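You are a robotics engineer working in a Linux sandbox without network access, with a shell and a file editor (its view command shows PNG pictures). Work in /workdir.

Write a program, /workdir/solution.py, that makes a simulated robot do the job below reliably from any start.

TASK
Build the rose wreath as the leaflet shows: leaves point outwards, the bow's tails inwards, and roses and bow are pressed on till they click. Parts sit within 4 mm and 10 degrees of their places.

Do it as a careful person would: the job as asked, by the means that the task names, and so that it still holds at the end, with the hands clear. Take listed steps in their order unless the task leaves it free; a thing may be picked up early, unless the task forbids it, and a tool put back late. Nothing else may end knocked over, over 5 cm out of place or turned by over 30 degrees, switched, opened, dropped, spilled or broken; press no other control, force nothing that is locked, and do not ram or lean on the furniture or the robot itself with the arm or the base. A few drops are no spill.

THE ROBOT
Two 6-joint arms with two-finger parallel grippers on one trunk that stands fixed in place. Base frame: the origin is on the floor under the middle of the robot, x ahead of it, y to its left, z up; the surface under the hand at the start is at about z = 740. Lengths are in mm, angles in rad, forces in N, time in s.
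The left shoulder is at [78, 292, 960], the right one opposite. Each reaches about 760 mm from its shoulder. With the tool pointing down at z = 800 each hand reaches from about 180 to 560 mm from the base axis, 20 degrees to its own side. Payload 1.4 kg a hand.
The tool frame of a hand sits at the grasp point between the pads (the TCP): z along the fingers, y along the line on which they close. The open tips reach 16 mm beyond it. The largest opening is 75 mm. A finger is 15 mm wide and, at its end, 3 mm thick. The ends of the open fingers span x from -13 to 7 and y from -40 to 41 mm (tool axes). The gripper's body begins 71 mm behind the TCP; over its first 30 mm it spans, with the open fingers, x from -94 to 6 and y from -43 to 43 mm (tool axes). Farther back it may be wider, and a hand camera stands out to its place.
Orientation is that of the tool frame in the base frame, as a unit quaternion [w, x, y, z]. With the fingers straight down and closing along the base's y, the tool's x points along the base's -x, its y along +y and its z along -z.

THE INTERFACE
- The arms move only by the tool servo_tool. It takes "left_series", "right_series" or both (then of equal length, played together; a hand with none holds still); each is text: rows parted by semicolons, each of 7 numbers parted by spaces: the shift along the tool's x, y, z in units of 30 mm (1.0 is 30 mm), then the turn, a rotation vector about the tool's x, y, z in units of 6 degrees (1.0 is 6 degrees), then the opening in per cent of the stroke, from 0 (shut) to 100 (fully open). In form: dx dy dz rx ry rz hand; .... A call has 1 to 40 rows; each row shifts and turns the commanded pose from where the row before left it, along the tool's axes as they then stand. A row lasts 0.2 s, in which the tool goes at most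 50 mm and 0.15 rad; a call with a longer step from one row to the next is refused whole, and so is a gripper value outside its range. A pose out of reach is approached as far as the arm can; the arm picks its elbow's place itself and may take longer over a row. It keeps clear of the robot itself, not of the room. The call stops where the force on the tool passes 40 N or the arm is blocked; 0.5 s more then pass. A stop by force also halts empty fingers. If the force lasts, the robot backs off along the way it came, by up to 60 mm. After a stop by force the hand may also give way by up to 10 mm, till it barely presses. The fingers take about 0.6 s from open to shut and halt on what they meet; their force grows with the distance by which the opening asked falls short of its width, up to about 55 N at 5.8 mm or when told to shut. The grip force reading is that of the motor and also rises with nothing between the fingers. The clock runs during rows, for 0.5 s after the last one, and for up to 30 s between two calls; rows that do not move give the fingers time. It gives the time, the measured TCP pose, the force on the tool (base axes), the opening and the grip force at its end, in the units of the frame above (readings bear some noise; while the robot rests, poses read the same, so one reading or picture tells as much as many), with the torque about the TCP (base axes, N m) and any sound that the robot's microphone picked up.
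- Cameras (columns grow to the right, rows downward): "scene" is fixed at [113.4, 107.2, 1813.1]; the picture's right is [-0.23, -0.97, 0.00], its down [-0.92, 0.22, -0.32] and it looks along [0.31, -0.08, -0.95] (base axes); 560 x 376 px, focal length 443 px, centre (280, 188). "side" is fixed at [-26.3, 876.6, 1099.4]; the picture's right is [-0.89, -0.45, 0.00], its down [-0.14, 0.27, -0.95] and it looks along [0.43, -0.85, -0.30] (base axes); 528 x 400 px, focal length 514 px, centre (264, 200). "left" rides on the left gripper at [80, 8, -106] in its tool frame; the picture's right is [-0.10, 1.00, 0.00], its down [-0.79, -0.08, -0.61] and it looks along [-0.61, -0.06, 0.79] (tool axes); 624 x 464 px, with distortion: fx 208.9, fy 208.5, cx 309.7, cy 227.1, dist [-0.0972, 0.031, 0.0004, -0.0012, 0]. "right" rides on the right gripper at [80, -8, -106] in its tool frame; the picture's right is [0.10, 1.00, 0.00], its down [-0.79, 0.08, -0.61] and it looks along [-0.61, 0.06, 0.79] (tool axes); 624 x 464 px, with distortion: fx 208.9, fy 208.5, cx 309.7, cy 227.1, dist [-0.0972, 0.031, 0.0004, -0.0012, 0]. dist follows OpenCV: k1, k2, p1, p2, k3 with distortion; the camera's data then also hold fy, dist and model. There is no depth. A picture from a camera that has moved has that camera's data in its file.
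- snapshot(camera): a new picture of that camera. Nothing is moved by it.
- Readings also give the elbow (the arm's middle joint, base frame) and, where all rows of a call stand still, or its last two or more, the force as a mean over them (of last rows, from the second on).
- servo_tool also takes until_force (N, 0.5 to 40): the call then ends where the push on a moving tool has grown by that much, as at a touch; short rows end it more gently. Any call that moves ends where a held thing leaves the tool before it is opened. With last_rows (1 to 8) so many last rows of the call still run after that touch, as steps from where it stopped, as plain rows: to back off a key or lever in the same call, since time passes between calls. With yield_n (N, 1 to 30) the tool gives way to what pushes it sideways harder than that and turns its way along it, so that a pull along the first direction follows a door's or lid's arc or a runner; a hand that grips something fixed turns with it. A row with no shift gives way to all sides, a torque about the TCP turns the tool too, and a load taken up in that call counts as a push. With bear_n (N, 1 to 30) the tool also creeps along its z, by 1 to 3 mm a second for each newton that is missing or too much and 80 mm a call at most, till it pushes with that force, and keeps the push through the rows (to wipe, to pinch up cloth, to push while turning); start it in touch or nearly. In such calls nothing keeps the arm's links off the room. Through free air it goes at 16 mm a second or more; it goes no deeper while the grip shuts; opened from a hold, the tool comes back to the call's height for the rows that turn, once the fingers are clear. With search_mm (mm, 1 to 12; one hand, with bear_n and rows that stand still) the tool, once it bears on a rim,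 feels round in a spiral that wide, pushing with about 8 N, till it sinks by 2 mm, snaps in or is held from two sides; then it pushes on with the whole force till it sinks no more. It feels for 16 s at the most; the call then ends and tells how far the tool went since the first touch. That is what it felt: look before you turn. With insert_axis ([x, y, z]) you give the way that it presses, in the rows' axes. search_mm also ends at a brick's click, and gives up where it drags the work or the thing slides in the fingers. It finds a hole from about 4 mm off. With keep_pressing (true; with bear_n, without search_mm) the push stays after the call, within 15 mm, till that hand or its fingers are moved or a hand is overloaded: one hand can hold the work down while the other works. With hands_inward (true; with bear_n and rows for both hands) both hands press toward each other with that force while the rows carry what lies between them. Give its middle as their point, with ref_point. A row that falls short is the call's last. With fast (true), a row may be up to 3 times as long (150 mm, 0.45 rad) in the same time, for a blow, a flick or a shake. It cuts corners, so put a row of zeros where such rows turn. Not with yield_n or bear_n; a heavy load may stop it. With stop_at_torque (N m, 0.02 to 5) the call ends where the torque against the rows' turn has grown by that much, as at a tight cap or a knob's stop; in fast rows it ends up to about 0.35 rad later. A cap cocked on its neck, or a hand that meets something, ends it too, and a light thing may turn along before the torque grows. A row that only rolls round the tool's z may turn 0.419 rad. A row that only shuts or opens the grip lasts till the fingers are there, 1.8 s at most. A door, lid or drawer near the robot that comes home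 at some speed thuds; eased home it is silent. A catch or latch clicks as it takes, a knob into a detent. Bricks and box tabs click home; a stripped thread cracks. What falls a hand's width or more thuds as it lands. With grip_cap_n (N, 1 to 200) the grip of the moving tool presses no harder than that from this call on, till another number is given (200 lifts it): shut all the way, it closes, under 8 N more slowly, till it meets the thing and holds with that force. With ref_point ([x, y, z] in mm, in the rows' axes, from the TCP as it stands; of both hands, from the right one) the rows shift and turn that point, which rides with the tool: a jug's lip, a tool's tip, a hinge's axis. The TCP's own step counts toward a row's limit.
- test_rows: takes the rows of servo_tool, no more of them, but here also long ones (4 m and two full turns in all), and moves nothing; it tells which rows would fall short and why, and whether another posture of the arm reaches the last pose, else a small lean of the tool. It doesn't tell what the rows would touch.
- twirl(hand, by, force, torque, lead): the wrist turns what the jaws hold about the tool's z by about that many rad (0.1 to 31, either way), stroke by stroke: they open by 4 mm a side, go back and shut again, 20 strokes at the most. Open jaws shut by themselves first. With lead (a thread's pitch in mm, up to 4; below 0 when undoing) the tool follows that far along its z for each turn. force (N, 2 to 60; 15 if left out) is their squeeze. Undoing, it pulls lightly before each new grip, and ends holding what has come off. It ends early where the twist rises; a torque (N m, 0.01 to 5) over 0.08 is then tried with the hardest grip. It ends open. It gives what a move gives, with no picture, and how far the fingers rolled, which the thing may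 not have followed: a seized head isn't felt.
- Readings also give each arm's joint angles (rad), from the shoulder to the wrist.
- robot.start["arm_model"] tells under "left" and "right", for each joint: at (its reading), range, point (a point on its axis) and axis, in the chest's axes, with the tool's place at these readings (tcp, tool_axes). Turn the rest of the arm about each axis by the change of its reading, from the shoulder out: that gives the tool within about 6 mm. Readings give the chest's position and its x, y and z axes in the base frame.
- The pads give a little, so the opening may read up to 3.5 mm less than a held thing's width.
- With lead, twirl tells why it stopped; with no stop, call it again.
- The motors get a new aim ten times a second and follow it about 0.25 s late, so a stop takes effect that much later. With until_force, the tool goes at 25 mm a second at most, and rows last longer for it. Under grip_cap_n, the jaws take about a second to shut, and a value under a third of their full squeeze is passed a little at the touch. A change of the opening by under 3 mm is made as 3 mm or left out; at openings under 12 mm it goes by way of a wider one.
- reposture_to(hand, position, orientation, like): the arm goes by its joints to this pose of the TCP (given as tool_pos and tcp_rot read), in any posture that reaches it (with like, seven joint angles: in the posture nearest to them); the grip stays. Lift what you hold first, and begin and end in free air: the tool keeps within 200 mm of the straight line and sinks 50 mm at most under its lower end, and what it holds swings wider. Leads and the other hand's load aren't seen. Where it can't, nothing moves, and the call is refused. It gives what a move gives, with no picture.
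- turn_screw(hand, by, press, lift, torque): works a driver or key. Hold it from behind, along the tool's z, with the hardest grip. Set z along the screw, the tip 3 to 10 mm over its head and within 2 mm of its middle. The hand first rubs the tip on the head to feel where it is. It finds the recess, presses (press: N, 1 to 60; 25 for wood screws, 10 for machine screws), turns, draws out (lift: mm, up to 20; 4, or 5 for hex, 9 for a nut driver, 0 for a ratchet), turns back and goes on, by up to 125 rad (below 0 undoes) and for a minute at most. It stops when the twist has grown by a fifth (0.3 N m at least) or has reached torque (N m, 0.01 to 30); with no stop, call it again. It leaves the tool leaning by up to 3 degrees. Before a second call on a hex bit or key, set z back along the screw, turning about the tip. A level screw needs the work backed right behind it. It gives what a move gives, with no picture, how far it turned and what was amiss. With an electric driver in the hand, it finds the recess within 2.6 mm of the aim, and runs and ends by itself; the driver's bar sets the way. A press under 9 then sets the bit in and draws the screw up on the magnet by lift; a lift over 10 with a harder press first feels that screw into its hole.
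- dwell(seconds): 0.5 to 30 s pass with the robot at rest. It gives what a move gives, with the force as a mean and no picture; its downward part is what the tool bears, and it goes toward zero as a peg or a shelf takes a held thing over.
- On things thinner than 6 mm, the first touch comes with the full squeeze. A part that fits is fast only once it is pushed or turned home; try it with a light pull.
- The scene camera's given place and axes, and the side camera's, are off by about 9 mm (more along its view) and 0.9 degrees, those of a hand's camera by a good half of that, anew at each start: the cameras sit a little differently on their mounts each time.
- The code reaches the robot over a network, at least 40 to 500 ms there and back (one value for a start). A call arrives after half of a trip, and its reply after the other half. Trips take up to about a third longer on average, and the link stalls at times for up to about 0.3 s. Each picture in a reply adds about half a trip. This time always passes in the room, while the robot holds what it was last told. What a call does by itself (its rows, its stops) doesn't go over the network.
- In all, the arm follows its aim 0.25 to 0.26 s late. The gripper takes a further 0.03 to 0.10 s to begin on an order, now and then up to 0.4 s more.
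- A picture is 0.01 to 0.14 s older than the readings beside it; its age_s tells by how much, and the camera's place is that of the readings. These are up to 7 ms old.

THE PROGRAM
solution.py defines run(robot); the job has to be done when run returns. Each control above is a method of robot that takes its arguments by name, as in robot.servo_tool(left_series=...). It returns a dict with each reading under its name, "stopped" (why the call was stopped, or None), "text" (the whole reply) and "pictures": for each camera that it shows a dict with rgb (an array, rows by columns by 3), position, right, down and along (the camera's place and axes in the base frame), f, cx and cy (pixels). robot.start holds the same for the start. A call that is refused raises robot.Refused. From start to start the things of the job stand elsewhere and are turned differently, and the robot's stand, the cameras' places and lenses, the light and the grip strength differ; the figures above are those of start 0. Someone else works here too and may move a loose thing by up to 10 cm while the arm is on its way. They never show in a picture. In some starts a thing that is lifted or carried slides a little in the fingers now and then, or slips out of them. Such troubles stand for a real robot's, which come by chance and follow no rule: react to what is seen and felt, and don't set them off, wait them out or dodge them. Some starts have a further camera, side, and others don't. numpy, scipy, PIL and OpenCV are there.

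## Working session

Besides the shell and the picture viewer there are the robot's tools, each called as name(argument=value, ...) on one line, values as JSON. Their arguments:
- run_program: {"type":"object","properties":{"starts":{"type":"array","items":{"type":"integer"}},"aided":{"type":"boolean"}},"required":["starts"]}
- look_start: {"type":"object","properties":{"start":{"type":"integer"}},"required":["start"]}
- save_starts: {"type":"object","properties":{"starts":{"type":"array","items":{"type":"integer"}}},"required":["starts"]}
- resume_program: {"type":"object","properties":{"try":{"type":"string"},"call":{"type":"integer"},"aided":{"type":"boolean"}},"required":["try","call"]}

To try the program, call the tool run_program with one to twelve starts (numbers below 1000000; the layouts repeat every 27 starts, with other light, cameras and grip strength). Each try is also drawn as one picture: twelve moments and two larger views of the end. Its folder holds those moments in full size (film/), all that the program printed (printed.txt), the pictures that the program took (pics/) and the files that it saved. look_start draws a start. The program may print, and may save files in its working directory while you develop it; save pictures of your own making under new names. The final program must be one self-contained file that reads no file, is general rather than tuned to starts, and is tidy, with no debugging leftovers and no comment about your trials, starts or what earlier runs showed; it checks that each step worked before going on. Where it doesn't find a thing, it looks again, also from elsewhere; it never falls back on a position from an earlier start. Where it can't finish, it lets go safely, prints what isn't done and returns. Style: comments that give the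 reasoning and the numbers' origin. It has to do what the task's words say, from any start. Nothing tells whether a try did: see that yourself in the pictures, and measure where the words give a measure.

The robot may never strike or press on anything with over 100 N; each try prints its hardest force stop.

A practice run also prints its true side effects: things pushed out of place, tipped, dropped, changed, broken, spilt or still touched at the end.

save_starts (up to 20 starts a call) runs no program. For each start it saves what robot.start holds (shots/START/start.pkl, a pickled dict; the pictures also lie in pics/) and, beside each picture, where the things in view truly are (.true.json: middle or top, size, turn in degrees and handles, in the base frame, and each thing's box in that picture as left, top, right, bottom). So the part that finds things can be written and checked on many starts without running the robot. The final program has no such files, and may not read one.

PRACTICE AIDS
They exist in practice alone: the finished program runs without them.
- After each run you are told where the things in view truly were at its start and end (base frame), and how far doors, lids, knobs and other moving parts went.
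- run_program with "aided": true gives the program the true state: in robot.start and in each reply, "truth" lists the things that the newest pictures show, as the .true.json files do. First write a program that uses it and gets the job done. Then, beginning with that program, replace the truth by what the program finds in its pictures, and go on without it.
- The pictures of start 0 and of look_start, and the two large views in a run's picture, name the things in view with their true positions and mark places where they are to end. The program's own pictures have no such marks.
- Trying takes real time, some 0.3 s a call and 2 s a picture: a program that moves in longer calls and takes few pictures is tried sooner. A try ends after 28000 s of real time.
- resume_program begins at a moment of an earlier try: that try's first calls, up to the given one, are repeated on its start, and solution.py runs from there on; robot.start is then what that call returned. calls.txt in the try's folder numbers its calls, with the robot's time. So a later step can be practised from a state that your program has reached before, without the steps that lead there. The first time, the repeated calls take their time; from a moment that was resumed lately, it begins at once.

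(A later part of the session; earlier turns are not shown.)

```bash
cd /workdir && cat src/g_grasps.py src/f_space.py
```

```text
# ---------------------------------------------------------------- grasps

APPROACH = 38.0  # the straight run along the fingers before a grasp and after a release


def grips(kind):
    """Pairs of faces that the fingers can close on: middle, direction, width, cost, and whether the part can be fitted so."""
    across = [rot_z(angle)[:, 0] for angle in np.arange(0, 180, 15) * DEG]
    if kind in ROSES:
        return [([0, 0, 20], [1, 0, 0], 44, 0, True), ([0, 0, 4], [1, 0, 0], 26, 0.8, False)]
    if kind == "leaf":
        return [([24, 0, 17.3], [0, 1, 0], 37.2, 0, True), ([0, 0, 0], [0, 1, 0], 6.9, 1.5, False), ([0, 0, -4], [1, 0, 0], 3, 2, False)] + \
               [([25, 12 * side, 18], unit(np.array([-0.25, -0.2 * side, 1])), 3, 2, False) for side in (-1, 1)]
    if kind == "bow":
        return [([0, 0, 20], [1, 0, 0], 19, 0.2, True), ([0, 0, 18], [0, 1, 0], 62.6, 0, True)] + \
               [([0, 0, 4], way, 26, 1.5, False) for way in across[::2]]
    return [([*polar(RING_MID, angle), 9.5], rot_z(angle * DEG)[:, 0], 34.6, abs(angle) / 30, True) for angle in (0, -15, 15, -29, 29)] + \
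           [([*polar(RING_MID, angle), 18.5], way, 5.7, 2.5, False) for angle in PEGS[kind] for way in across]


class Grasps:
    """All the ways to hold one kind of part, as tool poses in the part's frame."""

    DEPTHS = {5: 0.0, 8: 0.05, 11: 0.25, 13: 0.6}  # the tool's z at the contact, and the cost of so little overlap
    # A grasp may be askew, for a part that is hard to reach: the part then lines up as the fingers close.
    SKEWS = [np.zeros(3)] + [rot_y(way) @ [angle * DEG, 0, 0] for angle in (12, 24) for way in np.arange(0, 360, 60) * DEG]

    def __init__(self, kind):
        self.points = thin(SHAPES[kind].surface, 2.5).astype(np.float32)
        # A rose is the same at every turn about its axis.
        self.turns = np.array([pose(rot_z(angle * DEG)) for angle in range(0, 360, 15 if kind in ROSES else 360)])
        rounds = np.array([rot_y(angle) @ rot_z(flip) for angle in np.arange(0, 360, 7.5) * DEG for flip in (0, np.pi)])
        columns = []
        for grip, (middle, way, width, cost, fits) in enumerate(grips(kind)):
            frame = Rotation.align_vectors([way], [[0, 1, 0]])[0].as_matrix()
            for depth, shallow in self.DEPTHS.items():
                straight = stack(frame @ rounds, middle) @ pose(None, [0, 0, -depth])
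                for skew in self.SKEWS[:1 if cost > 2 else None]:
                    angle = np.linalg.norm(skew)
                    tools = stack(frame @ rot(skew) @ rounds, middle) @ pose(None, [0, 0, -depth])
                    numbers = width, cost + shallow + angle / (6 * DEG), fits and angle < 0.3, grip
                    columns.append((tools.astype(np.float32), straight.astype(np.float32), *(np.full(len(rounds), x) for x in numbers)))
        self.tools, self.held, self.widths, self.costs, self.fits, self.grip = (np.concatenate(column) for column in zip(*columns))
        # From above, a rose's petals hide its socket from the hand's camera, and so its tilt.
        self.blind = (kind in ROSES) * 0.7 * ramp(unit(spread_out(self.held, np.array([[80, 0, -106]]))[:, 0])[:, 2], 0.75, 0.95)
        self.needs, self.skewed = np.full(len(self.tools), -1.0), (self.tools != self.held).any((1, 2))

    def span(self, tools, beside):
        """How far from the middle the part reaches between the fingers; endless if it meets the body."""
        local = (self.points - tools[:, None, :3, 3]) @ tools[:, :3, :3]
        x, y, z = np.moveaxis(local, -1, 0)
        between_fingers = (z < 16 + beside) & (x < 7 + beside) & (x > finger_back(z) - beside)
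        return np.where(z.min(1) < -55, np.inf, (np.abs(y) * between_fingers).max(1))

    def opening(self, chosen):
        """The opening that each grasp needs; endless where the fingers would close on something else."""
        unknown = np.unique(chosen[self.needs[chosen] < 0])
        for some in np.array_split(unknown, len(unknown) // 200 + 1):
            wide = 2 * self.span(self.tools[some], 3.0)
            sound = (2 * self.span(self.held[some], 0.5) < self.widths[some] + 4) & (wide < 67)
            self.needs[some] = np.where(sound, np.minimum(wide + 14, 75), np.inf)
        return self.needs[chosen]


grasps_of = functools.lru_cache(Grasps)


def effort(arm, T, width, least):
    """What it costs an arm to work at each tool pose; endless if a joint has less room than the least."""
    costs = np.full(len(T), np.inf)
    likely = np.flatnonzero((T[:, 2, 2] < -0.5) & (T[:, 2, 3] + 16 * T[:, 2, 2] - np.abs(T[:, 2, 1]) * (width / 2 + 3) > TABLE - 3))
    if len(likely):
        room = np.minimum(arm.room(T[likely]), arm.room(T[likely] @ pose(None, [0, 0, -APPROACH])))
        # The joints' jitter grows as the arm nears a stop or stretches out.
        costs[likely] = np.where(room > least, 5 * np.maximum(0.2 - room, 0) + 15 * np.maximum(0.06 - room, 0) + 2 * (1 + T[likely, 2, 2]), np.inf)
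    return costs


def hindrance(T, opening, width, heights, give):
    """What the things around add to that, when the hand comes in along its fingers and shuts them; give is taken off the margins."""
    back = [T @ pose(None, [0, 0, -APPROACH * share]) for share in (0.3, 0.65, 1)]
    good = np.isfinite(opening)
    for poses, widths in ((T, opening), (T, width), *((poses, opening) for poses in back)):
        good[good] = heights.free(poses[good], widths[good], -give, -1.5 * give)
    roomy = good.copy()
    roomy[good] = heights.free(T[good], opening[good], 4, 1.5) & heights.free(back[0][good], opening[good], 4, 3)
    return np.where(good, 0.8 * ~roomy, np.inf)


def takes(arm, grasps, P, chosen, tools, heights, least=-0.04, extra=None, give=0.0):
    """For each pose of a part and each chosen grasp: the least cost over the part's turns, and the tool pose that has it.

    Where an extra cost for each pair is given, only the cheapest pair of all is sure to be worked out."""
    T = (P[:, None, None] @ grasps.turns @ tools[:, None]).astype(np.float32)
    shape, T = T.shape[:3], T.reshape(-1, 4, 4)
    numbers = np.broadcast_to(chosen[:, None], shape).ravel()
    bounds = effort(arm, T, grasps.widths[numbers], least) + (0 if extra is None else np.repeat(extra.ravel(), shape[2]))
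    order, costs = np.argsort(bounds)[:np.isfinite(bounds).sum()], np.full(len(T), np.inf)
    for begin in range(0, len(order), 500):
        some = order[begin:begin + 500]
        if extra is not None and costs.min() <= bounds[some[0]]:
            break
        # A part never lies in the fingers quite as planned, which is what the margins were for.
        costs[some] = bounds[some] + hindrance(T[some], grasps.opening(numbers[some]), grasps.widths[numbers[some]], heights, give + 2 * bool(arm.load))
    best = costs.reshape(shape).argmin(2) + shape[2] * np.arange(shape[0] * shape[1]).reshape(shape[:2])
    return costs[best], T[best].astype(float)


def varied(tools, costs, count):
    """The cheapest of each bunch of grasps that point alike."""
    order, cell = np.argsort(costs)[:np.isfinite(costs).sum()], 0.15
    while len(order) > count:
        features = np.c_[tools[order, :3, 2] / cell, tools[order, :3, 0] / 1.2, tools[order, :3, 3] / (150 * cell)]
        order, cell = order[np.sort(np.unique(features.round(), axis=0, return_index=True)[1])], cell * 1.3
        if cell > 1:
            break
    return order[:count]


class Planner:
    """Works out the next move for one loose part: to a seat, or to a spot from which it can be brought there."""

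    DETOUR = 3.0  # the cost of putting a part down and taking it up again

    def __init__(self, arms, part, seats, direct, heights, reserved, spots):
        """seats holds, for each way to fit the part, the poses that it goes through; direct tells whether it is due.

        reserved is heights with the wreath's place filled, and spots are places to put it down, each with a cost."""
        self.arms, self.part, self.seats, self.direct = arms, part, seats, direct
        self.heights, self.reserved, self.spots, self.grasps = heights, reserved, spots, grasps_of(part.kind)

    def seating(self, arm, chosen, tools):
        give = 1.5 * (self.part.setbacks >= 1)  # a seat between other parts may leave little room
        costs, T = takes(arm, self.grasps, np.concatenate(self.seats), chosen, tools, self.heights, 0.03 if arm.load else 0.12, give=give)
        costs, T = (each.reshape(self.seats.shape[:2] + each.shape[1:]) for each in (costs, T))
        return np.where(self.grasps.fits[chosen], costs.mean(1) + self.grasps.blind[chosen], np.inf), T[:, -1]

    def onward(self, P):
        """What it will cost to go on from each pose."""
        grasps, best = self.grasps, np.full(len(P), np.inf)
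        plain = np.flatnonzero(grasps.fits & (grasps.costs < 0.55))
        for arm in self.arms:
            rest = self.seating(arm, plain, grasps.held[plain])[0].min(0) + grasps.costs[plain]
            some = varied(grasps.tools[plain], rest, 20)
            if len(some):
                costs, _ = takes(arm, grasps, P, plain[some], grasps.tools[plain[some]], self.heights, 0.05)
                best = np.minimum(best, (costs + rest[some]).min(1))
        # Where one more detour is needed, nearer and more upright is better.
        distance = np.linalg.norm(P[:, :2, 3] - self.seats[:, -1, :2, 3].mean(0), axis=1)
        return np.minimum(best, 1.5 * self.DETOUR + distance / 100 + 2 * (1 - P[:, 2, 2]))

    def releases(self):
        """Poses in which the part may be let go, and what each costs; it may lean, as long as it falls the right way."""
        kind, poses, costs = self.part.kind, [], []
        tilts = [0, 64] if kind in ROSES and self.part.T[2, 2] < 0.9 else RESTS[kind][:1]
        for tilt in tilts:
            yaws = np.arange(0, 360, 360 if kind in ROSES and not tilt else 30) * DEG
            R = np.tile([rot_z(yaw) for yaw in yaws], (len(self.spots), 1, 1))
            spots = np.repeat(self.spots, len(yaws), 0)
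            P = resting(self.part.shape, R @ rot_y(tilt * DEG), spots[:, :2], self.heights)
            under = self.reserved.under(spread_out(P, self.part.shape.sparse), 8)
            flat = (np.ptp(under, axis=1) < 1) & (under[:, 0] < BOARD_TOP + 1)
            R, spots, onward = R[flat], spots[flat], self.onward(P[flat]) + spots[flat, 2]
            for lean in [(0, 0), (0, 18), (0, -18), (18, 0), (-18, 0)]:
                poses.append(resting(self.part.shape, R @ rot(np.r_[lean, 0] * DEG) @ rot_y(tilt * DEG), spots[:, :2], self.heights))
                costs.append(self.DETOUR + onward + 1.2 * any(lean))
        return pose(None, 1.5 * UP) @ np.concatenate(poses), np.concatenate(costs)

    def deliver(self, arm, chosen, tools, spent):
        """The cheapest end for any of some grasps: the cost, the grasp's place in the list, the tool's pose and the seat's number."""
        best = (np.inf, None, None, None)
        if self.direct:
            costs, T = self.seating(arm, chosen, tools)
            seat, i = np.unravel_index((costs + spent).argmin(), costs.shape)
            best = (costs[seat, i] + spent[i], i, T[seat, i], seat)
        if best[0] > spent.min() + self.DETOUR + 0.5 and len(self.releases[1]):
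            some = varied(tools, spent, 36)
            costs, T = takes(arm, self.grasps, self.releases[0], chosen[some], tools[some], self.heights, 0, self.releases[1][:, None] + spent[some])
            spot, i = np.unravel_index(costs.argmin(), costs.shape)
            best = min(best, (costs[spot, i], some[i], T[spot, i], None), key=lambda each: each[0])
        return best

    def plan(self):
        """The cost of the whole move, the arm, the grasp and the tool's pose at the part; awkward grasps are only tried in need."""
        grasps, best = self.grasps, (np.inf, None, None, None)
        fixed = slotted(self.part.shape, self.part.T)
        for low, high in ((0, 0.7), (0.7, 2.4), (2.4, 9)):
            if best[0] < low + self.DETOUR + 1:
                break
            chosen, options = np.flatnonzero((grasps.costs >= low) & (grasps.costs < high) & ~(grasps.skewed & fixed)), []
            for arm in self.arms:
                (costs,), (T,) = takes(arm, grasps, self.part.T[None], chosen, grasps.tools[chosen], self.heights)
                spent = costs + grasps.costs[chosen] + 1.5 * np.array([(arm.side, grasps.grip[i]) in self.part.failed for i in chosen])
                good = varied(grasps.tools[chosen], spent, 250)
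                options += [(spent[good].min(), arm, chosen[good], spent[good], T[good])] if len(good) else []
            for least, arm, numbers, spent, T in sorted(options, key=lambda option: option[0]):
                if least < best[0]:
                    cost, i, _, _ = self.deliver(arm, numbers, grasps.held[numbers], spent)
                    best = (cost, arm, numbers[i], T[i]) if cost < best[0] else best
        return best
# ---------------------------------------------------------------- room to move

def stack(R, p):
    """Poses from stacks of rotations and places."""
    T = np.zeros(np.broadcast_shapes(np.shape(R)[:-2], np.shape(p)[:-1]) + (4, 4))
    T[..., :3, :3], T[..., :3, 3], T[..., 3, 3] = R, p, 1
    return T


def spread_out(T, points):
    """The same points carried by each pose of a stack."""
    return points.astype(np.float32) @ T[:, :3, :3].transpose(0, 2, 1).astype(np.float32) + T[:, None, :3, 3].astype(np.float32)


def grid(*axes):
    return np.stack(np.meshgrid(*axes, indexing="ij"), -1).reshape(-1, len(axes))


def finger_back(z):
    """The tool's x at a finger's sloping back; its straight front is at 7 and its end at z = 16."""
    return np.interp(z, [-64, -45, -20, 4, 16], [-94.5, -56.5, -34.5, -13.5, -7])


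def finger_points(depths, spacing):
    """Points on both faces of both fingers of a shut gripper."""
    return np.array([[x, side * y, z] for z in depths for side in (-1, 1)
                     for x in np.linspace(finger_back(z), 7, int((7 - finger_back(z)) / spacing) + 2)
                     for y in (0.01, np.interp(z, [-64, -45, -20, 4, 16], [24, 21, 8, 4.5, 3]))])


TIPS = finger_points((16, 12, 7, 1, -5, -11), 5)
PLATES = finger_points((-21, -33, -45, -55, -64), 14)
BODY = np.vstack([grid(np.linspace(-94, 6, 8), np.linspace(-45, 45, 7), [-72]),  # the rail
                  *(circle(radius, z, 14, (-44, 0)) for radius, z in ((45, -95), (32, -115), (50, -138), (62, -160), (62, -195))),
                  grid(np.linspace(0, 70, 6), [0], [-111]),  # the camera's rod, and its cube of 24 mm
                  grid([-12, 12], [-20, 0, 20], [-12, 12]) @ rot_y(-0.66).T + [87.3, 0, -115.5]])
WRIST = np.array([-44.0, 0, -166])  # a motor stands out from here, away from the robot
# Balls that hold a hand, for keeping the two arms apart: x, y, z and radius.
BALLS = np.array([[0, 0, 0, 42], [-25, 0, -42, 62], [-44, 0, -85, 70], [*WRIST, 70], [35, 0, -111, 25], [87, 0, -115, 28]])


def arm_balls(arm, q):
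    tool, joints, axes = arm.kin.chain(q)
    joints[1:4] -= np.outer((joints[1:4] - joints[0]) @ axes[1], axes[1])
    across = np.cross(UP, unit(joints[3] - joints[0]))
    over = unit(np.cross(joints[3] - joints[2], across))  # the forearm runs above the line of its joints
    motor = apply(tool, WRIST) + 65 * unit(np.cross(tool[:3, 2], across))
    links = np.vstack([np.linspace(joints[1], joints[2], 5), np.linspace(joints[2], joints[3], 6) + 25 * over, joints[3], motor])
    return np.vstack([apply(tool, BALLS[:, :3]), links]), np.r_[BALLS[:, 3], np.full(len(links), 52)]


def apart(first, second):
    """The gap between two sets of balls."""
    return (np.linalg.norm(first[0][:, None] - second[0], axis=2) - first[1][:, None] - second[1]).min()


class Heights:
    """The height of whatever stands on each spot of the table."""

    CELL, CORNER, SIZE = 2.0, np.array([60.0, -820.0]), np.array([450, 820])

    def __init__(self, top=None, table=None):
        if top is None:
            top = np.full(self.SIZE, TABLE, np.float32)
            top[:54] = 888  # the arms keep clear of the robot's own bar, which test_rows shows to end at x = 168
        self.top, self.table = top, table  # the second tells which spots are within the table's edges
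        self.grown = {}

    def cells(self, points):
        return tuple(np.clip(((points[..., i] - self.CORNER[i]) / self.CELL + 0.5).astype(int), 0, self.SIZE[i] - 1) for i in (0, 1))

    def within(self, point, radius):
        return np.linalg.norm(np.moveaxis(np.indices(self.SIZE), 0, 2) * self.CELL + self.CORNER - point[:2], axis=2) < radius

    def including(self, things):
        top = self.top.copy()
        for shape, T in things:
            points = apply(T, shape.surface)
            np.maximum.at(top, self.cells(points), points[:, 2])
        return Heights(np.maximum(top, cv2.medianBlur(top, 3)), self.table)

    def under(self, points, radius=0):
        """The greatest height within a radius of each point."""
        size = 2 * max(round(radius / self.CELL), 0) + 1
        if size not in self.grown:
            self.grown[size] = cv2.dilate(self.top, cv2.getStructuringElement(cv2.MORPH_ELLIPSE, (size, size)))
        return self.grown[size][self.cells(points)]

    def room(self, places, level):
        """How far from each place the top stays at a level."""
        flat = (np.abs(self.top - level) < 1) & self.table
        return self.CELL * cv2.distanceTransform(flat.astype(np.uint8), cv2.DIST_L2, 5)[self.cells(places)]

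    def clears(self, T, points, beside, above, widths=None):
        """For each pose, whether these points keep their distances; widths opens points on the fingers."""
        world = spread_out(T, points)
        if widths is not None:
            world += np.sign(points[:, 1:2]).astype(np.float32) * (T[:, None, :3, 1] * np.reshape(widths, (-1, 1, 1)) / 2).astype(np.float32)
        return (world[..., 2] - self.under(world, beside)).min(1, initial=np.inf) > above

    def free(self, T, widths, beside=0, above=0):
        """For each tool pose, whether the hand touches nothing; the distances add to the least ones."""
        motor = spread_out(T, WRIST[None])[:, 0] + 60 * unit([1, 0, 0] - T[:, :3, 2] * T[:, :1, 2])
        widths, free = np.broadcast_to(widths, len(T)), motor[:, 2] - self.under(motor, 56) > 45
        for points, side, top, opens in ((TIPS, 2, 1, True), (BODY, 8, 4, False), (PLATES, 8, 3, True)):
            free[free] = self.clears(T[free], points, side + beside, top + above, widths[free] if opens else None)
        return free
```

```bash
cd /workdir && cat src/h_bench.py src/i_wreath.py
```

```text
# ---------------------------------------------------------------- the bench: moving about and looking

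class Part:
    """One of the sixteen parts; once it sits on an arc, its pose follows that arc's."""

    def __init__(self, kind, T):
        self.kind, self.shape, self.host, self.local = kind, SHAPES[kind], None, T
        self.seat, self.setbacks = None, 0
        self.failed = set()  # the arms and grips with which it could not be fitted

    @property
    def T(self):
        return self.local if self.host is None else self.host.T @ self.local

    @T.setter
    def T(self, T):
        self.local = T if self.host is None else inv(self.host.T) @ T

    @property
    def middle(self):
        return apply(self.T, self.shape.middle)


class Bench:
    """Both arms, and what is known of the table and the things on it."""

    def __init__(self, robot):
        self.robot = robot
        self.arms = [Arm(robot, "left"), Arm(robot, "right")]
        self.parts, self.ground, self.calibration, self.scene_pose = [], Heights(), None, None
        self.tints = {}  # for each camera, the colours of the table and of the boards

    def other(self, arm):
        return self.arms[arm is self.arms[0]]

    def nearest_arm(self, point):
        return min(self.arms, key=lambda arm: np.linalg.norm(arm.kin.foot - point[:2]))

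    def things(self, *skipped):
        skipped += tuple(arm.load for arm in self.arms)
        return [(part.shape, part.T) for part in self.parts if part not in skipped]

    def around(self, point, *skipped, radius=190):
        return [(shape, T) for shape, T in self.things(*skipped) if np.linalg.norm(apply(T, shape.middle) - point) < radius]

    def heights(self, *skipped):
        return self.ground.including(self.things(*skipped))

    def airspace(self):
        """The heights for moving about: a part, 33 mm high, may lie anywhere, since things get moved unseen."""
        return Heights(np.maximum(self.heights().top, np.minimum(self.ground.top, BOARD_TOP) + 33))

    # ---- moving

    def route(self, arm, goal, heights, balls=None):
        """The lowest free way to a pose: up, across with the joints turning evenly, and down."""
        start, seat, width = arm.tool, arm.seat(), max(arm.width, arm.opening * 0.75)
        least = min(-0.04, arm.room(start) - 0.01, arm.room(goal) - 0.01)
        low, high = sorted((start[2, 3], goal[2, 3]))
        for level in (low, high, *(high + rise for rise in (12, 25, 40, 60, 90, 130, 190))):
            first, last = (self.raised(arm, T, level) for T in (start, goal))
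            ends = arm.kin.inverse(inv(seat) @ np.array([first, last]))
            if not arm.kin.reaches(ends[1]):
                continue
            count = int(np.abs((ends[1] - ends[0]) * [1, 1, 1, 0.8, 0.6, 0.6]).max() / 0.04) + 1
            swept = np.array([seat @ arm.kin.forward(q) for q in np.linspace(*ends, 2 * (count // 2) + 3)])
            even = swept.copy()
            even[:, 2, 3] = np.linspace(first[2, 3], last[2, 3], len(even))
            for across in (even, swept):
                # The tool strays by about a centimetre on the move; the ends may lie closer than that beside something tall.
                free = heights.free(across, width, 12, 7)
                if level > high + 30:
                    close = np.linalg.norm(across[:, None, :3, 3] - across[[0, -1], :3, 3], axis=2).min(1) < 40
                    free[close] = heights.free(across[close], width, -4, 7)
                if arm.room(across).min() > least and free.all() and (not arm.load or heights.clears(across @ arm.hold, arm.load.shape.sparse, 14, 8).all()):
                    legs = [(start, first, line(start, first, 25)), (first, last, across[2::2]), (last, goal, line(last, goal, 25))]
                    legs = [arm.posture(leg) for A, B, leg in legs if gap(A, B)[0] + 100 * gap(A, B)[1] > 1]
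                    berth = balls and min(30, apart(arm_balls(arm, arm.q), balls) - 12)
                    if not balls or all(apart(arm_balls(arm, q), balls) > berth for leg in legs for q in leg):
                        return legs
        return None

    def raised(self, arm, T, level):
        """A pose lifted to a level; an arm that is nearly stretched out draws in as it rises."""
        rise, inward = max(0, level - T[2, 3]), unit(np.r_[arm.kin.foot - T[:2, 3], 0])
        options = np.array([shifted(T, rise * (UP + share * inward)) for share in (0, 0.25, 0.5, 0.8)])
        return options[np.minimum(arm.room(options), min(0, arm.room(T) - 0.01)).argmax()]

    def back_off(self, arm, heights, balls):
        """Rise out of a tight place, away from the other arm."""
        options = [line(arm.tool, shifted(arm.tool, 45.0 * way), 15) for way in grid([-2, -1, 0, 1, 2], [-2, -1, 0, 1, 2], [1, 2])]
        gaps = [min(apart(arm_balls(arm, q), balls) for q in arm.posture(path[2::2]))
                if arm.room(path[-1]) > 0 and heights.free(path[2:], arm.width).all() else -np.inf for path in options]
        if max(gaps) > min(30, apart(arm_balls(arm, arm.q), balls)):
            arm.go(options[np.argmax(gaps)][-1], step=20)

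    def travel(self, arm, goal):
        """Bring an arm to a pose; the other one first makes way, unless it holds a part."""
        other, heights = self.other(arm), self.airspace()
        if not other.load and goal is not arm.parking:
            with contextlib.suppress(Trouble):
                self.park(other)
        balls = arm_balls(other, other.q)
        legs = self.route(arm, goal, heights, balls)
        if legs is None:
            self.back_off(arm, heights, balls)
            legs = self.route(arm, goal, heights, balls)
        if legs is None:
            raise Trouble("no free way for the %s arm" % arm.side)
        for leg in legs:
            arm.follow(leg, rest=1)

    def park(self, arm):
        other = self.other(arm)
        if gap(arm.tool, arm.parking)[0] > 40:
            if not other.load and self.route(arm, arm.parking, self.airspace(), arm_balls(other, other.q)) is None:
                self.travel(other, other.parking)
            self.travel(arm, arm.parking)

    # ---- looking

    def snap(self, arm, learn=False):
        """A picture by a hand's camera; the boards' edges in it can refine the calibration."""
        reply = self.robot.snapshot(camera=arm.side)
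        picture = reply["pictures"][arm.side]
        arm.note(camera_pose(picture) @ inv(arm.mount))
        view = View(picture, arm.camera(arm.q, arm.slack)[0], *self.tints.get(arm.side, ()))
        view.arm, view.q, view.slack, view.width = arm, arm.q, arm.slack, arm.width
        view = view.behind([(hand_shape(round(each.width)), each.tool) for each in self.arms])
        if learn:
            self.calibration.measure(view.behind(self.things()))
            self.calibration.solve(1)
            view.T = arm.camera(arm.q, arm.slack)[0]
        note(self, view, reply)  #DEV
        return view

    def overview(self):
        """A picture by the scene camera, with both arms out of its way."""
        for arm in self.arms:
            self.park(arm)
        return View(self.robot.snapshot(camera="scene")["pictures"]["scene"], self.scene_pose, *self.tints.get("scene", ()))

    def viewpoints(self, arm, targets, distances, wish, heights):
        """Free poses from which the camera sees some points, the best first; wish gives the cost of each direction to look from."""
        target, other, sightlines = targets.mean(0), self.other(arm), self.heights()
        azimuth = np.arctan2(*(target[:2] - arm.kin.foot)[::-1])
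        out, side, roll = grid(np.arange(-0.5, 1.3, 0.2), np.arange(-0.9, 0.91, 0.3), np.arange(-1.8, 1.9, 0.36)).T
        R = Rotation.from_euler("ZYX", np.c_[azimuth + 0 * out, -out, side]).as_matrix() @ \
            Rotation.from_rotvec(np.outer(roll, UP)).as_matrix() @ TOOL_DOWN
        # The fingers hide the lower half of the picture; these directions lie in the upper one.
        sights = [distance * unit(np.array([a, b, 1.0])) for distance in distances for a in (-0.3, -0.12) for b in (-0.5, 0, 0.5)]
        T = np.concatenate([stack(R, target - R @ (arm.eye[:3, 3] + sight)) for sight in sights])
        T = T[arm.room(T) > 0.06]
        T = T[heights.free(T, 75, 20, 12)]
        if not len(T):
            return
        eyes, postures = (T @ arm.eye)[:, :3, 3], arm.posture(T)
        rays = targets[:, None] + (eyes[:, None] - targets)[:, :, None] * np.linspace(0.2, 1, 12)[:, None]
        blocked = rays[..., 2] < sightlines.under(rays, 4)
        balls = arm_balls(other, other.q)
        if other.load:  # the balls are made smaller, as what they hold has gaps
            blocked |= (np.linalg.norm(rays[..., None, :] - balls[0][1:], axis=-1) < 0.75 * balls[1][1:]).any(-1)
        hidden = blocked.any(2).mean(1)
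        costs = wish(unit(eyes - target)) + np.linalg.norm(eyes - target, axis=1) / 250 + 0.08 * np.abs(postures - arm.q).max(1) + 4 * hidden
        for i in np.argsort(costs):
            # A hand that is watched still has to sink and lean, hence the wide berth.
            if hidden[i] < 0.65 and (not other.load or apart(arm_balls(arm, postures[i]), balls) > 45):
                self.last = costs[i], hidden[i], np.linalg.norm(eyes[i] - target), unit(eyes[i] - target)  #DEV
                yield T[i]

    def stand(self, targets, wish, arms, distances=(165, 215, 290)):
        """Bring the first of some arms that can see some points to its viewpoint, and give that arm."""
        heights = self.airspace()
        for arm in arms:
            other = self.other(arm)
            for T in itertools.islice(self.viewpoints(arm, np.reshape(targets, (-1, 3)), distances, wish, heights), 0, 24, 4):
                if self.route(arm, T, heights, other.load and arm_balls(other, other.q)) is not None:
                    self.travel(arm, T)
                    return arm
        raise Trouble("no viewpoint")

    def close_views(self, point, count=2):
        """Pictures of a point from steeply above, and then from other sides."""
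        arm, views = self.nearest_arm(point), []
        for _ in range(count):
            had = unit(np.reshape([view.T[:3, 3] - point for view in views], (-1, 3)))
            wish = lambda ways: 3 * np.maximum(ways @ had.T - 0.6, 0).sum(1) + np.abs(ways[:, 2] - (0.65 if views else 0.9)) * (1 if views else 3)
            views.append(self.snap(self.stand(point, wish, [arm, self.other(arm)]), learn=True))
        return views

    # ---- getting to know the table

    def calibrate(self):
        """Find the two boards from above, learn the arms' errors from pictures of them, and map the table."""
        for arm in self.arms:
            arm.swing(arm.parking)
        scene, turns = self.overview(), np.arange(-24, 25, 2) * DEG
        first = find_board(scene, (280, -560), (620, 680), turns)[1]
        sides = ((-620, first[1] - 380), (first[1] + 380, 740))  # the gap between the boards is wider than the wreath
        second = max((find_board(scene, (280, low), (620, high), turns) for low, high in sides if low < high), key=lambda found: found[0])[1]
        boards = sorted((first, second), key=lambda place: -place[1])
        self.calibration, views = Calibration(self.arms, boards), []
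        for arm, own in zip(self.arms, boards):
            for between_boards, distance, roll, out, side in Calibration.POSTURES:
                target = np.r_[np.mean(boards, 0)[:2] if between_boards else own[:2], TABLE]
                azimuth = np.arctan2(*(target[:2] - arm.kin.foot)[::-1])
                R = np.array([rot_z(azimuth) @ rot_y(-out - more) @ rot_x(side * arm.sign) @ rot_z(roll * arm.sign) @ TOOL_DOWN
                              for more in np.arange(0, 0.8, 0.1)])
                T = stack(R, target - R @ (arm.eye[:3, 3] + distance * np.array([-0.2, 0, 0.98])))
                for reachable in T[arm.room(T) > 0.1][:1]:
                    arm.swing(reachable)
                    views.append(self.snap(arm))
            arm.swing(arm.parking)
            views.append(self.snap(arm))
        self.calibration.start(views)
        boards = self.calibration.boards
        guesses = [Guess(BOARD, lying(place), loose(1e-3, 1e-5), [scene], trust=on_top) for place in boards]
        fit(guesses, (12, 8, 5, 3, 2, 2), [loose(12, 0.016)])
        scene.T = self.scene_pose = guesses[0].views[0].T
        points = np.vstack([apply(lying(place, BOARD_TOP), at_height(grid(*[np.arange(-100, 101, 8)] * 2), 0)) for place in boards])
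        for name, own in (("scene", [scene]), *((arm.side, [view for view in views if view.arm is arm]) for arm in self.arms)):
            board = np.median(np.concatenate([view.board_tints(points) for view in own]))
            self.tints[name] = np.median([view.wood for view in own], 0), board
            for view in own:
                view.board = board
        self.ground = map_table([scene] + views, boards)
        for arm in self.arms:  # no picture shows the table under a parked hand, but there is room, as the hand is there
            under = self.ground.within(arm.parking[:3, 3], 200)
            self.ground.top[under] = np.minimum(self.ground.top, np.maximum(Heights().top, arm.parking[2, 3] - 60))[under]
        return [scene] + views

    def missing(self):
        return [kind for kind, count in STOCK.items() for _ in range(count - sum(part.kind == kind for part in self.parts))]

    def recount(self, views):
        """Find missing parts in some pictures; whatever is doubtful in them gets a closer look."""
        find_parts(views, self.ground, self.things, self.missing, self.close_views, lambda kind, T: self.parts.append(Part(kind, T)))

    def hunt(self):
        """Look all over the table for missing parts."""
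        views, boards = [self.overview()], self.calibration.boards
        for y in np.linspace(boards[0, 1] + 130, boards[1, 1] - 190, 4):
            for x in boards[:, 0].mean() + np.array([-130, 170]):
                point = np.array([x, y, BOARD_TOP]) + np.r_[np.random.uniform(-30, 30, 2), 0]
                with contextlib.suppress(Trouble):
                    views.append(self.snap(self.stand(point, lambda ways: 3 - 3 * ways[:, 2], [self.nearest_arm(point)], (270, 330)), learn=True))
        self.recount(views)

    def inspect(self, part, hints=()):
        """Measure a loose part's pose from near by; if it is not there any more, look for it."""
        views = self.close_views(part.middle)
        for last in (False, True):
            near = [view.behind(self.around(part.middle, part)) for view in views]
            quality, _, T = search([part.kind], part.middle, 25 if last else 12, near, self.heights(part), [part.T, *hints])
            mark(views, "look %.2f" % quality, (part.kind, T))  #DEV
            if quality > (FOUND if last else SURE):
                part.T = T
                return
            if not last:
                views += self.close_views(part.middle, 3)[1:]
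        self.parts.remove(part)
        self.recount(views)
        raise Trouble("the %s is not where it was" % NAMES[part.kind])
# ---------------------------------------------------------------- the wreath

# The leaves' tips reach to 133 mm from the ring's middle; more is cleared, as the ring slides while it is built.
WREATH_RADIUS, PLACE_RADIUS = 135.0, 146.0
# The middles of the dovetail (towards the quarter before) and of the socket (towards the next one), on an arc.
# A joint can be pulled 2 mm apart; they coincide when it is half way.
JOINTS = {way: pose(rot_z(45 * way * DEG), [*polar(RING_MID, 45 * way, 0.5 * way - 6), 0]) for way in (-1, 1)}
JOINT_PLAY = loose([0.4, 0.7, 0.3], [0.01, 0.01, 0.02])


class Seat:
    """Where one part belongs: its quarter of the ring, counted anticlockwise from the loop, and its pose on that arc."""

    def __init__(self, kind, quarter, radius=None, degrees=0.0):
        self.kind, self.quarter, self.degrees, self.part = kind, quarter, degrees, None
        self.local = np.eye(4) if radius is None else pose(rot_z(degrees * DEG), [*polar(radius, degrees), RING_TOP])


def leaflet():
    """The leaflet's steps.  A leaf's x points outwards; so does the bow's, which turns its tails inwards."""
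    plain = (1, 2, 3)
    return {"the looped arc": [Seat("looped", 0)],
            "the two side arcs": [Seat("plain", 1), Seat("plain", 3)],
            "the last arc": [Seat("plain", 2)],
            "the five leaves": [Seat("leaf", 0, SLOT_RADIUS, angle) for angle in SLOTS["looped"]]
            + [Seat("leaf", quarter, SLOT_RADIUS) for quarter in plain],
            "the orange roses": [Seat("orange", quarter, RING_MID, PEGS["plain"][0]) for quarter in plain],
            "the white roses": [Seat("white", quarter, RING_MID, PEGS["plain"][1]) for quarter in plain],
            "the bow": [Seat("bow", 0, RING_MID)]}


def flattened(T):
    return lying([*T[:2, 3], heading_of(T)])


def sharp_edged(points):
    """On a dressed arc, the petals' outline is less exact than the rest."""
    return np.where(points[:, 2] > PEG_TOP + 0.1, 0.3, 1)


def distances(part, places):
    """How near a part comes to each of some places on the table."""
    return np.linalg.norm(apply(part.T, part.shape.sparse)[:, None, :2] - places, axis=2).min(0)


class Wreath:
    """What has been built so far, and where it lies."""

    def __init__(self, bench):
        self.bench, self.steps, self.site = bench, leaflet(), None
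        self.seats = sum(self.steps.values(), [])

    @property
    def arcs(self):
        return {seat.quarter: seat.part for seat in self.seats if seat.part and seat.kind in ARCS}

    @property
    def frame(self):
        return self.arcs[0].T if self.arcs else self.site

    def undone(self):
        return [name for name, seats in self.steps.items() if not all(seat.part for seat in seats)]

    def neighbours(self, quarter):
        return {way: self.arcs[(quarter + way) % 4] for way in (-1, 1) if (quarter + way) % 4 in self.arcs}

    def place(self, seat):
        """A seat's pose; that of an arc follows from its neighbours."""
        if seat.kind not in ARCS and seat.quarter in self.arcs:
            return self.arcs[seat.quarter].T @ seat.local
        options = [arc.T @ JOINTS[-way] @ inv(JOINTS[way]) for way, arc in self.neighbours(seat.quarter).items()]
        options = options or [self.frame @ pose(rot_z(seat.quarter * np.pi / 2))]
        return between(options[0], options[-1], 0.5) @ seat.local

    def holds(self, seat, T):
        """Whether a part with this pose sits in a seat, with some of the allowed 4 mm and 10 degrees to spare."""
        middle, place = pose(None, SHAPES[seat.kind].middle), self.place(seat)
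        if seat.kind == "looped":  # it may lie anywhere near the place that was chosen
            return gap(T, flattened(T))[1] < 3 * DEG and abs((T @ middle)[2, 3] - TABLE - middle[2, 3]) < 3.2 and gap(T, place)[0] < 12
        distance, angle = gap(T @ middle, place @ middle)
        say("    holds", seat.kind, seat.quarter, (inv(place @ middle) @ T @ middle)[:3, 3], rotvec((inv(place) @ T)[:3, :3]) / DEG)  #DEV
        return distance < 3.2 and (tilt_of(T) if seat.kind in ROSES else angle) < 8 * DEG

    def fill(self, seat, part):
        T = part.T
        seat.part, part.seat, part.host = part, seat, None if seat.kind in ARCS else self.arcs[seat.quarter]
        part.T = flattened(T) if seat.kind in ARCS else T

    def empty(self, seat):
        part, T = seat.part, seat.part.T
        seat.part = part.seat = part.host = None
        part.T = T

    def choose_site(self):
        """A place between the boards, well within both arms' reach, from which few parts have to be cleared away."""
        boards = self.bench.calibration.boards
        places = grid(boards[:, 0].mean() + np.arange(-50, 71, 10), np.arange(boards[1, 1], boards[0, 1], 6))
        # A finger at the ring's outside needs 119 mm from its middle.
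        costs = 0.5 * np.maximum(119 - self.bench.ground.room(places, TABLE), 0) + np.linalg.norm(places - [390, 40], axis=1) / 50
        for part in self.bench.parts:
            costs += (part.kind != "looped") * (distances(part, places) < PLACE_RADIUS) * (1 + 2 * part.setbacks)
        self.site = lying([*places[costs.argmin()], 0])

    def measure(self, views, part, T, spread, reaches, expected=None):
        """Fit a part and the ring together, and update the ring; gives the part's guess and the ring's share of outline found.

        The last camera is taken as exact, so that everything comes out as that arm reckons, whatever its small errors."""
        bench, middle = self.bench, self.frame[:3, 3]
        arcs = {quarter: arc for quarter, arc in self.arcs.items() if arc is not part}
        roses = [seat for seat in self.seats if seat.kind in ROSES and seat.part not in (None, part)]
        views = [view.behind(bench.around(middle, part, *arcs.values(), *(seat.part for seat in roses), radius=240)) for view in views]
        ring = [(dressed(arc.kind, tuple((seat.kind, seat.degrees) for seat in roses if seat.quarter == quarter)), arc.T) for quarter, arc in arcs.items()]
        # One arc on another makes no edge to go by.
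        hiding = ring if part.kind in ARCS else [(seat.part.shape, seat.part.T) for seat in roses]
        guesses = [Guess(part.shape, T, spread, [view.behind(hiding) for view in views], expected=expected)]
        for number, (shape, known) in enumerate(ring):
            others = [view.behind([(part.shape, T)] + ring[:number] + ring[number + 1:]) for view in views]
            guesses.append(Guess(shape, flattened(known), loose([4, 4, 1.5], [0.005, 0.005, 0.04]), others, middle, sharp_edged))
        numbers = {quarter: number + 1 for number, quarter in enumerate(arcs)}
        ties = [(numbers[k], numbers[(k + 1) % 4], JOINTS[1], JOINTS[-1], JOINT_PLAY) for k in numbers if (k + 1) % 4 in numbers]
        fit(guesses, reaches, [loose(1.2, 0.003)] * (len(views) - 1) + [loose(0.01, 1e-5)], ties)
        share = sum(guess.met.sum() for guess in guesses[1:]) / max(sum(guess.shown.sum() for guess in guesses[1:]), 10) if arcs else 1
        moved = [twist(arc.T, guess.T, arc.middle)[[0, 1, 2]].round(1) for arc, guess in zip(arcs.values(), guesses[1:])]  #DEV
        say("    measure", (twist(T, guesses[0].T, apply(T, part.shape.middle)) / ([1] * 3 + [DEG] * 3)), guesses[0].met.round(), guesses[0].shown.round(), "ring %.2f" % share, *moved)  #DEV
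        if share > 0.4:
            for arc, guess in zip(arcs.values(), guesses[1:]):
                arc.T = guess.T
        mark(guesses[0].views, "measure", (part.kind, guesses[0].T), *[(arc.kind, arc.T) for arc in arcs.values()])  #DEV
        return guesses[0], share

    def relocate(self, views):
        """Find the wreath again after it has been shifted as a whole."""
        middle, rng = self.frame[:3, 3], np.random.default_rng()
        best, spread = np.eye(4)[None], np.array([60, 60, 0.3])
        for blur in (8, 5, 3, 1.5, 0):
            x, y, turn = (rng.normal(size=(1500, 3)) * spread).T
            R = Rotation.from_rotvec(np.outer(turn, UP)).as_matrix()
            moves = best[rng.integers(len(best), size=1500)] @ stack(R, middle - R @ middle + np.c_[x, y, 0 * x])
            scores = sum(cover(seat.part.shape, views, middle, blur)(moves @ seat.part.T) for seat in self.seats if seat.part)
            best, spread = moves[np.argsort(-scores)[:10]], spread / 2.5
        for arc in self.arcs.values():
            arc.T = best[0] @ arc.T
```

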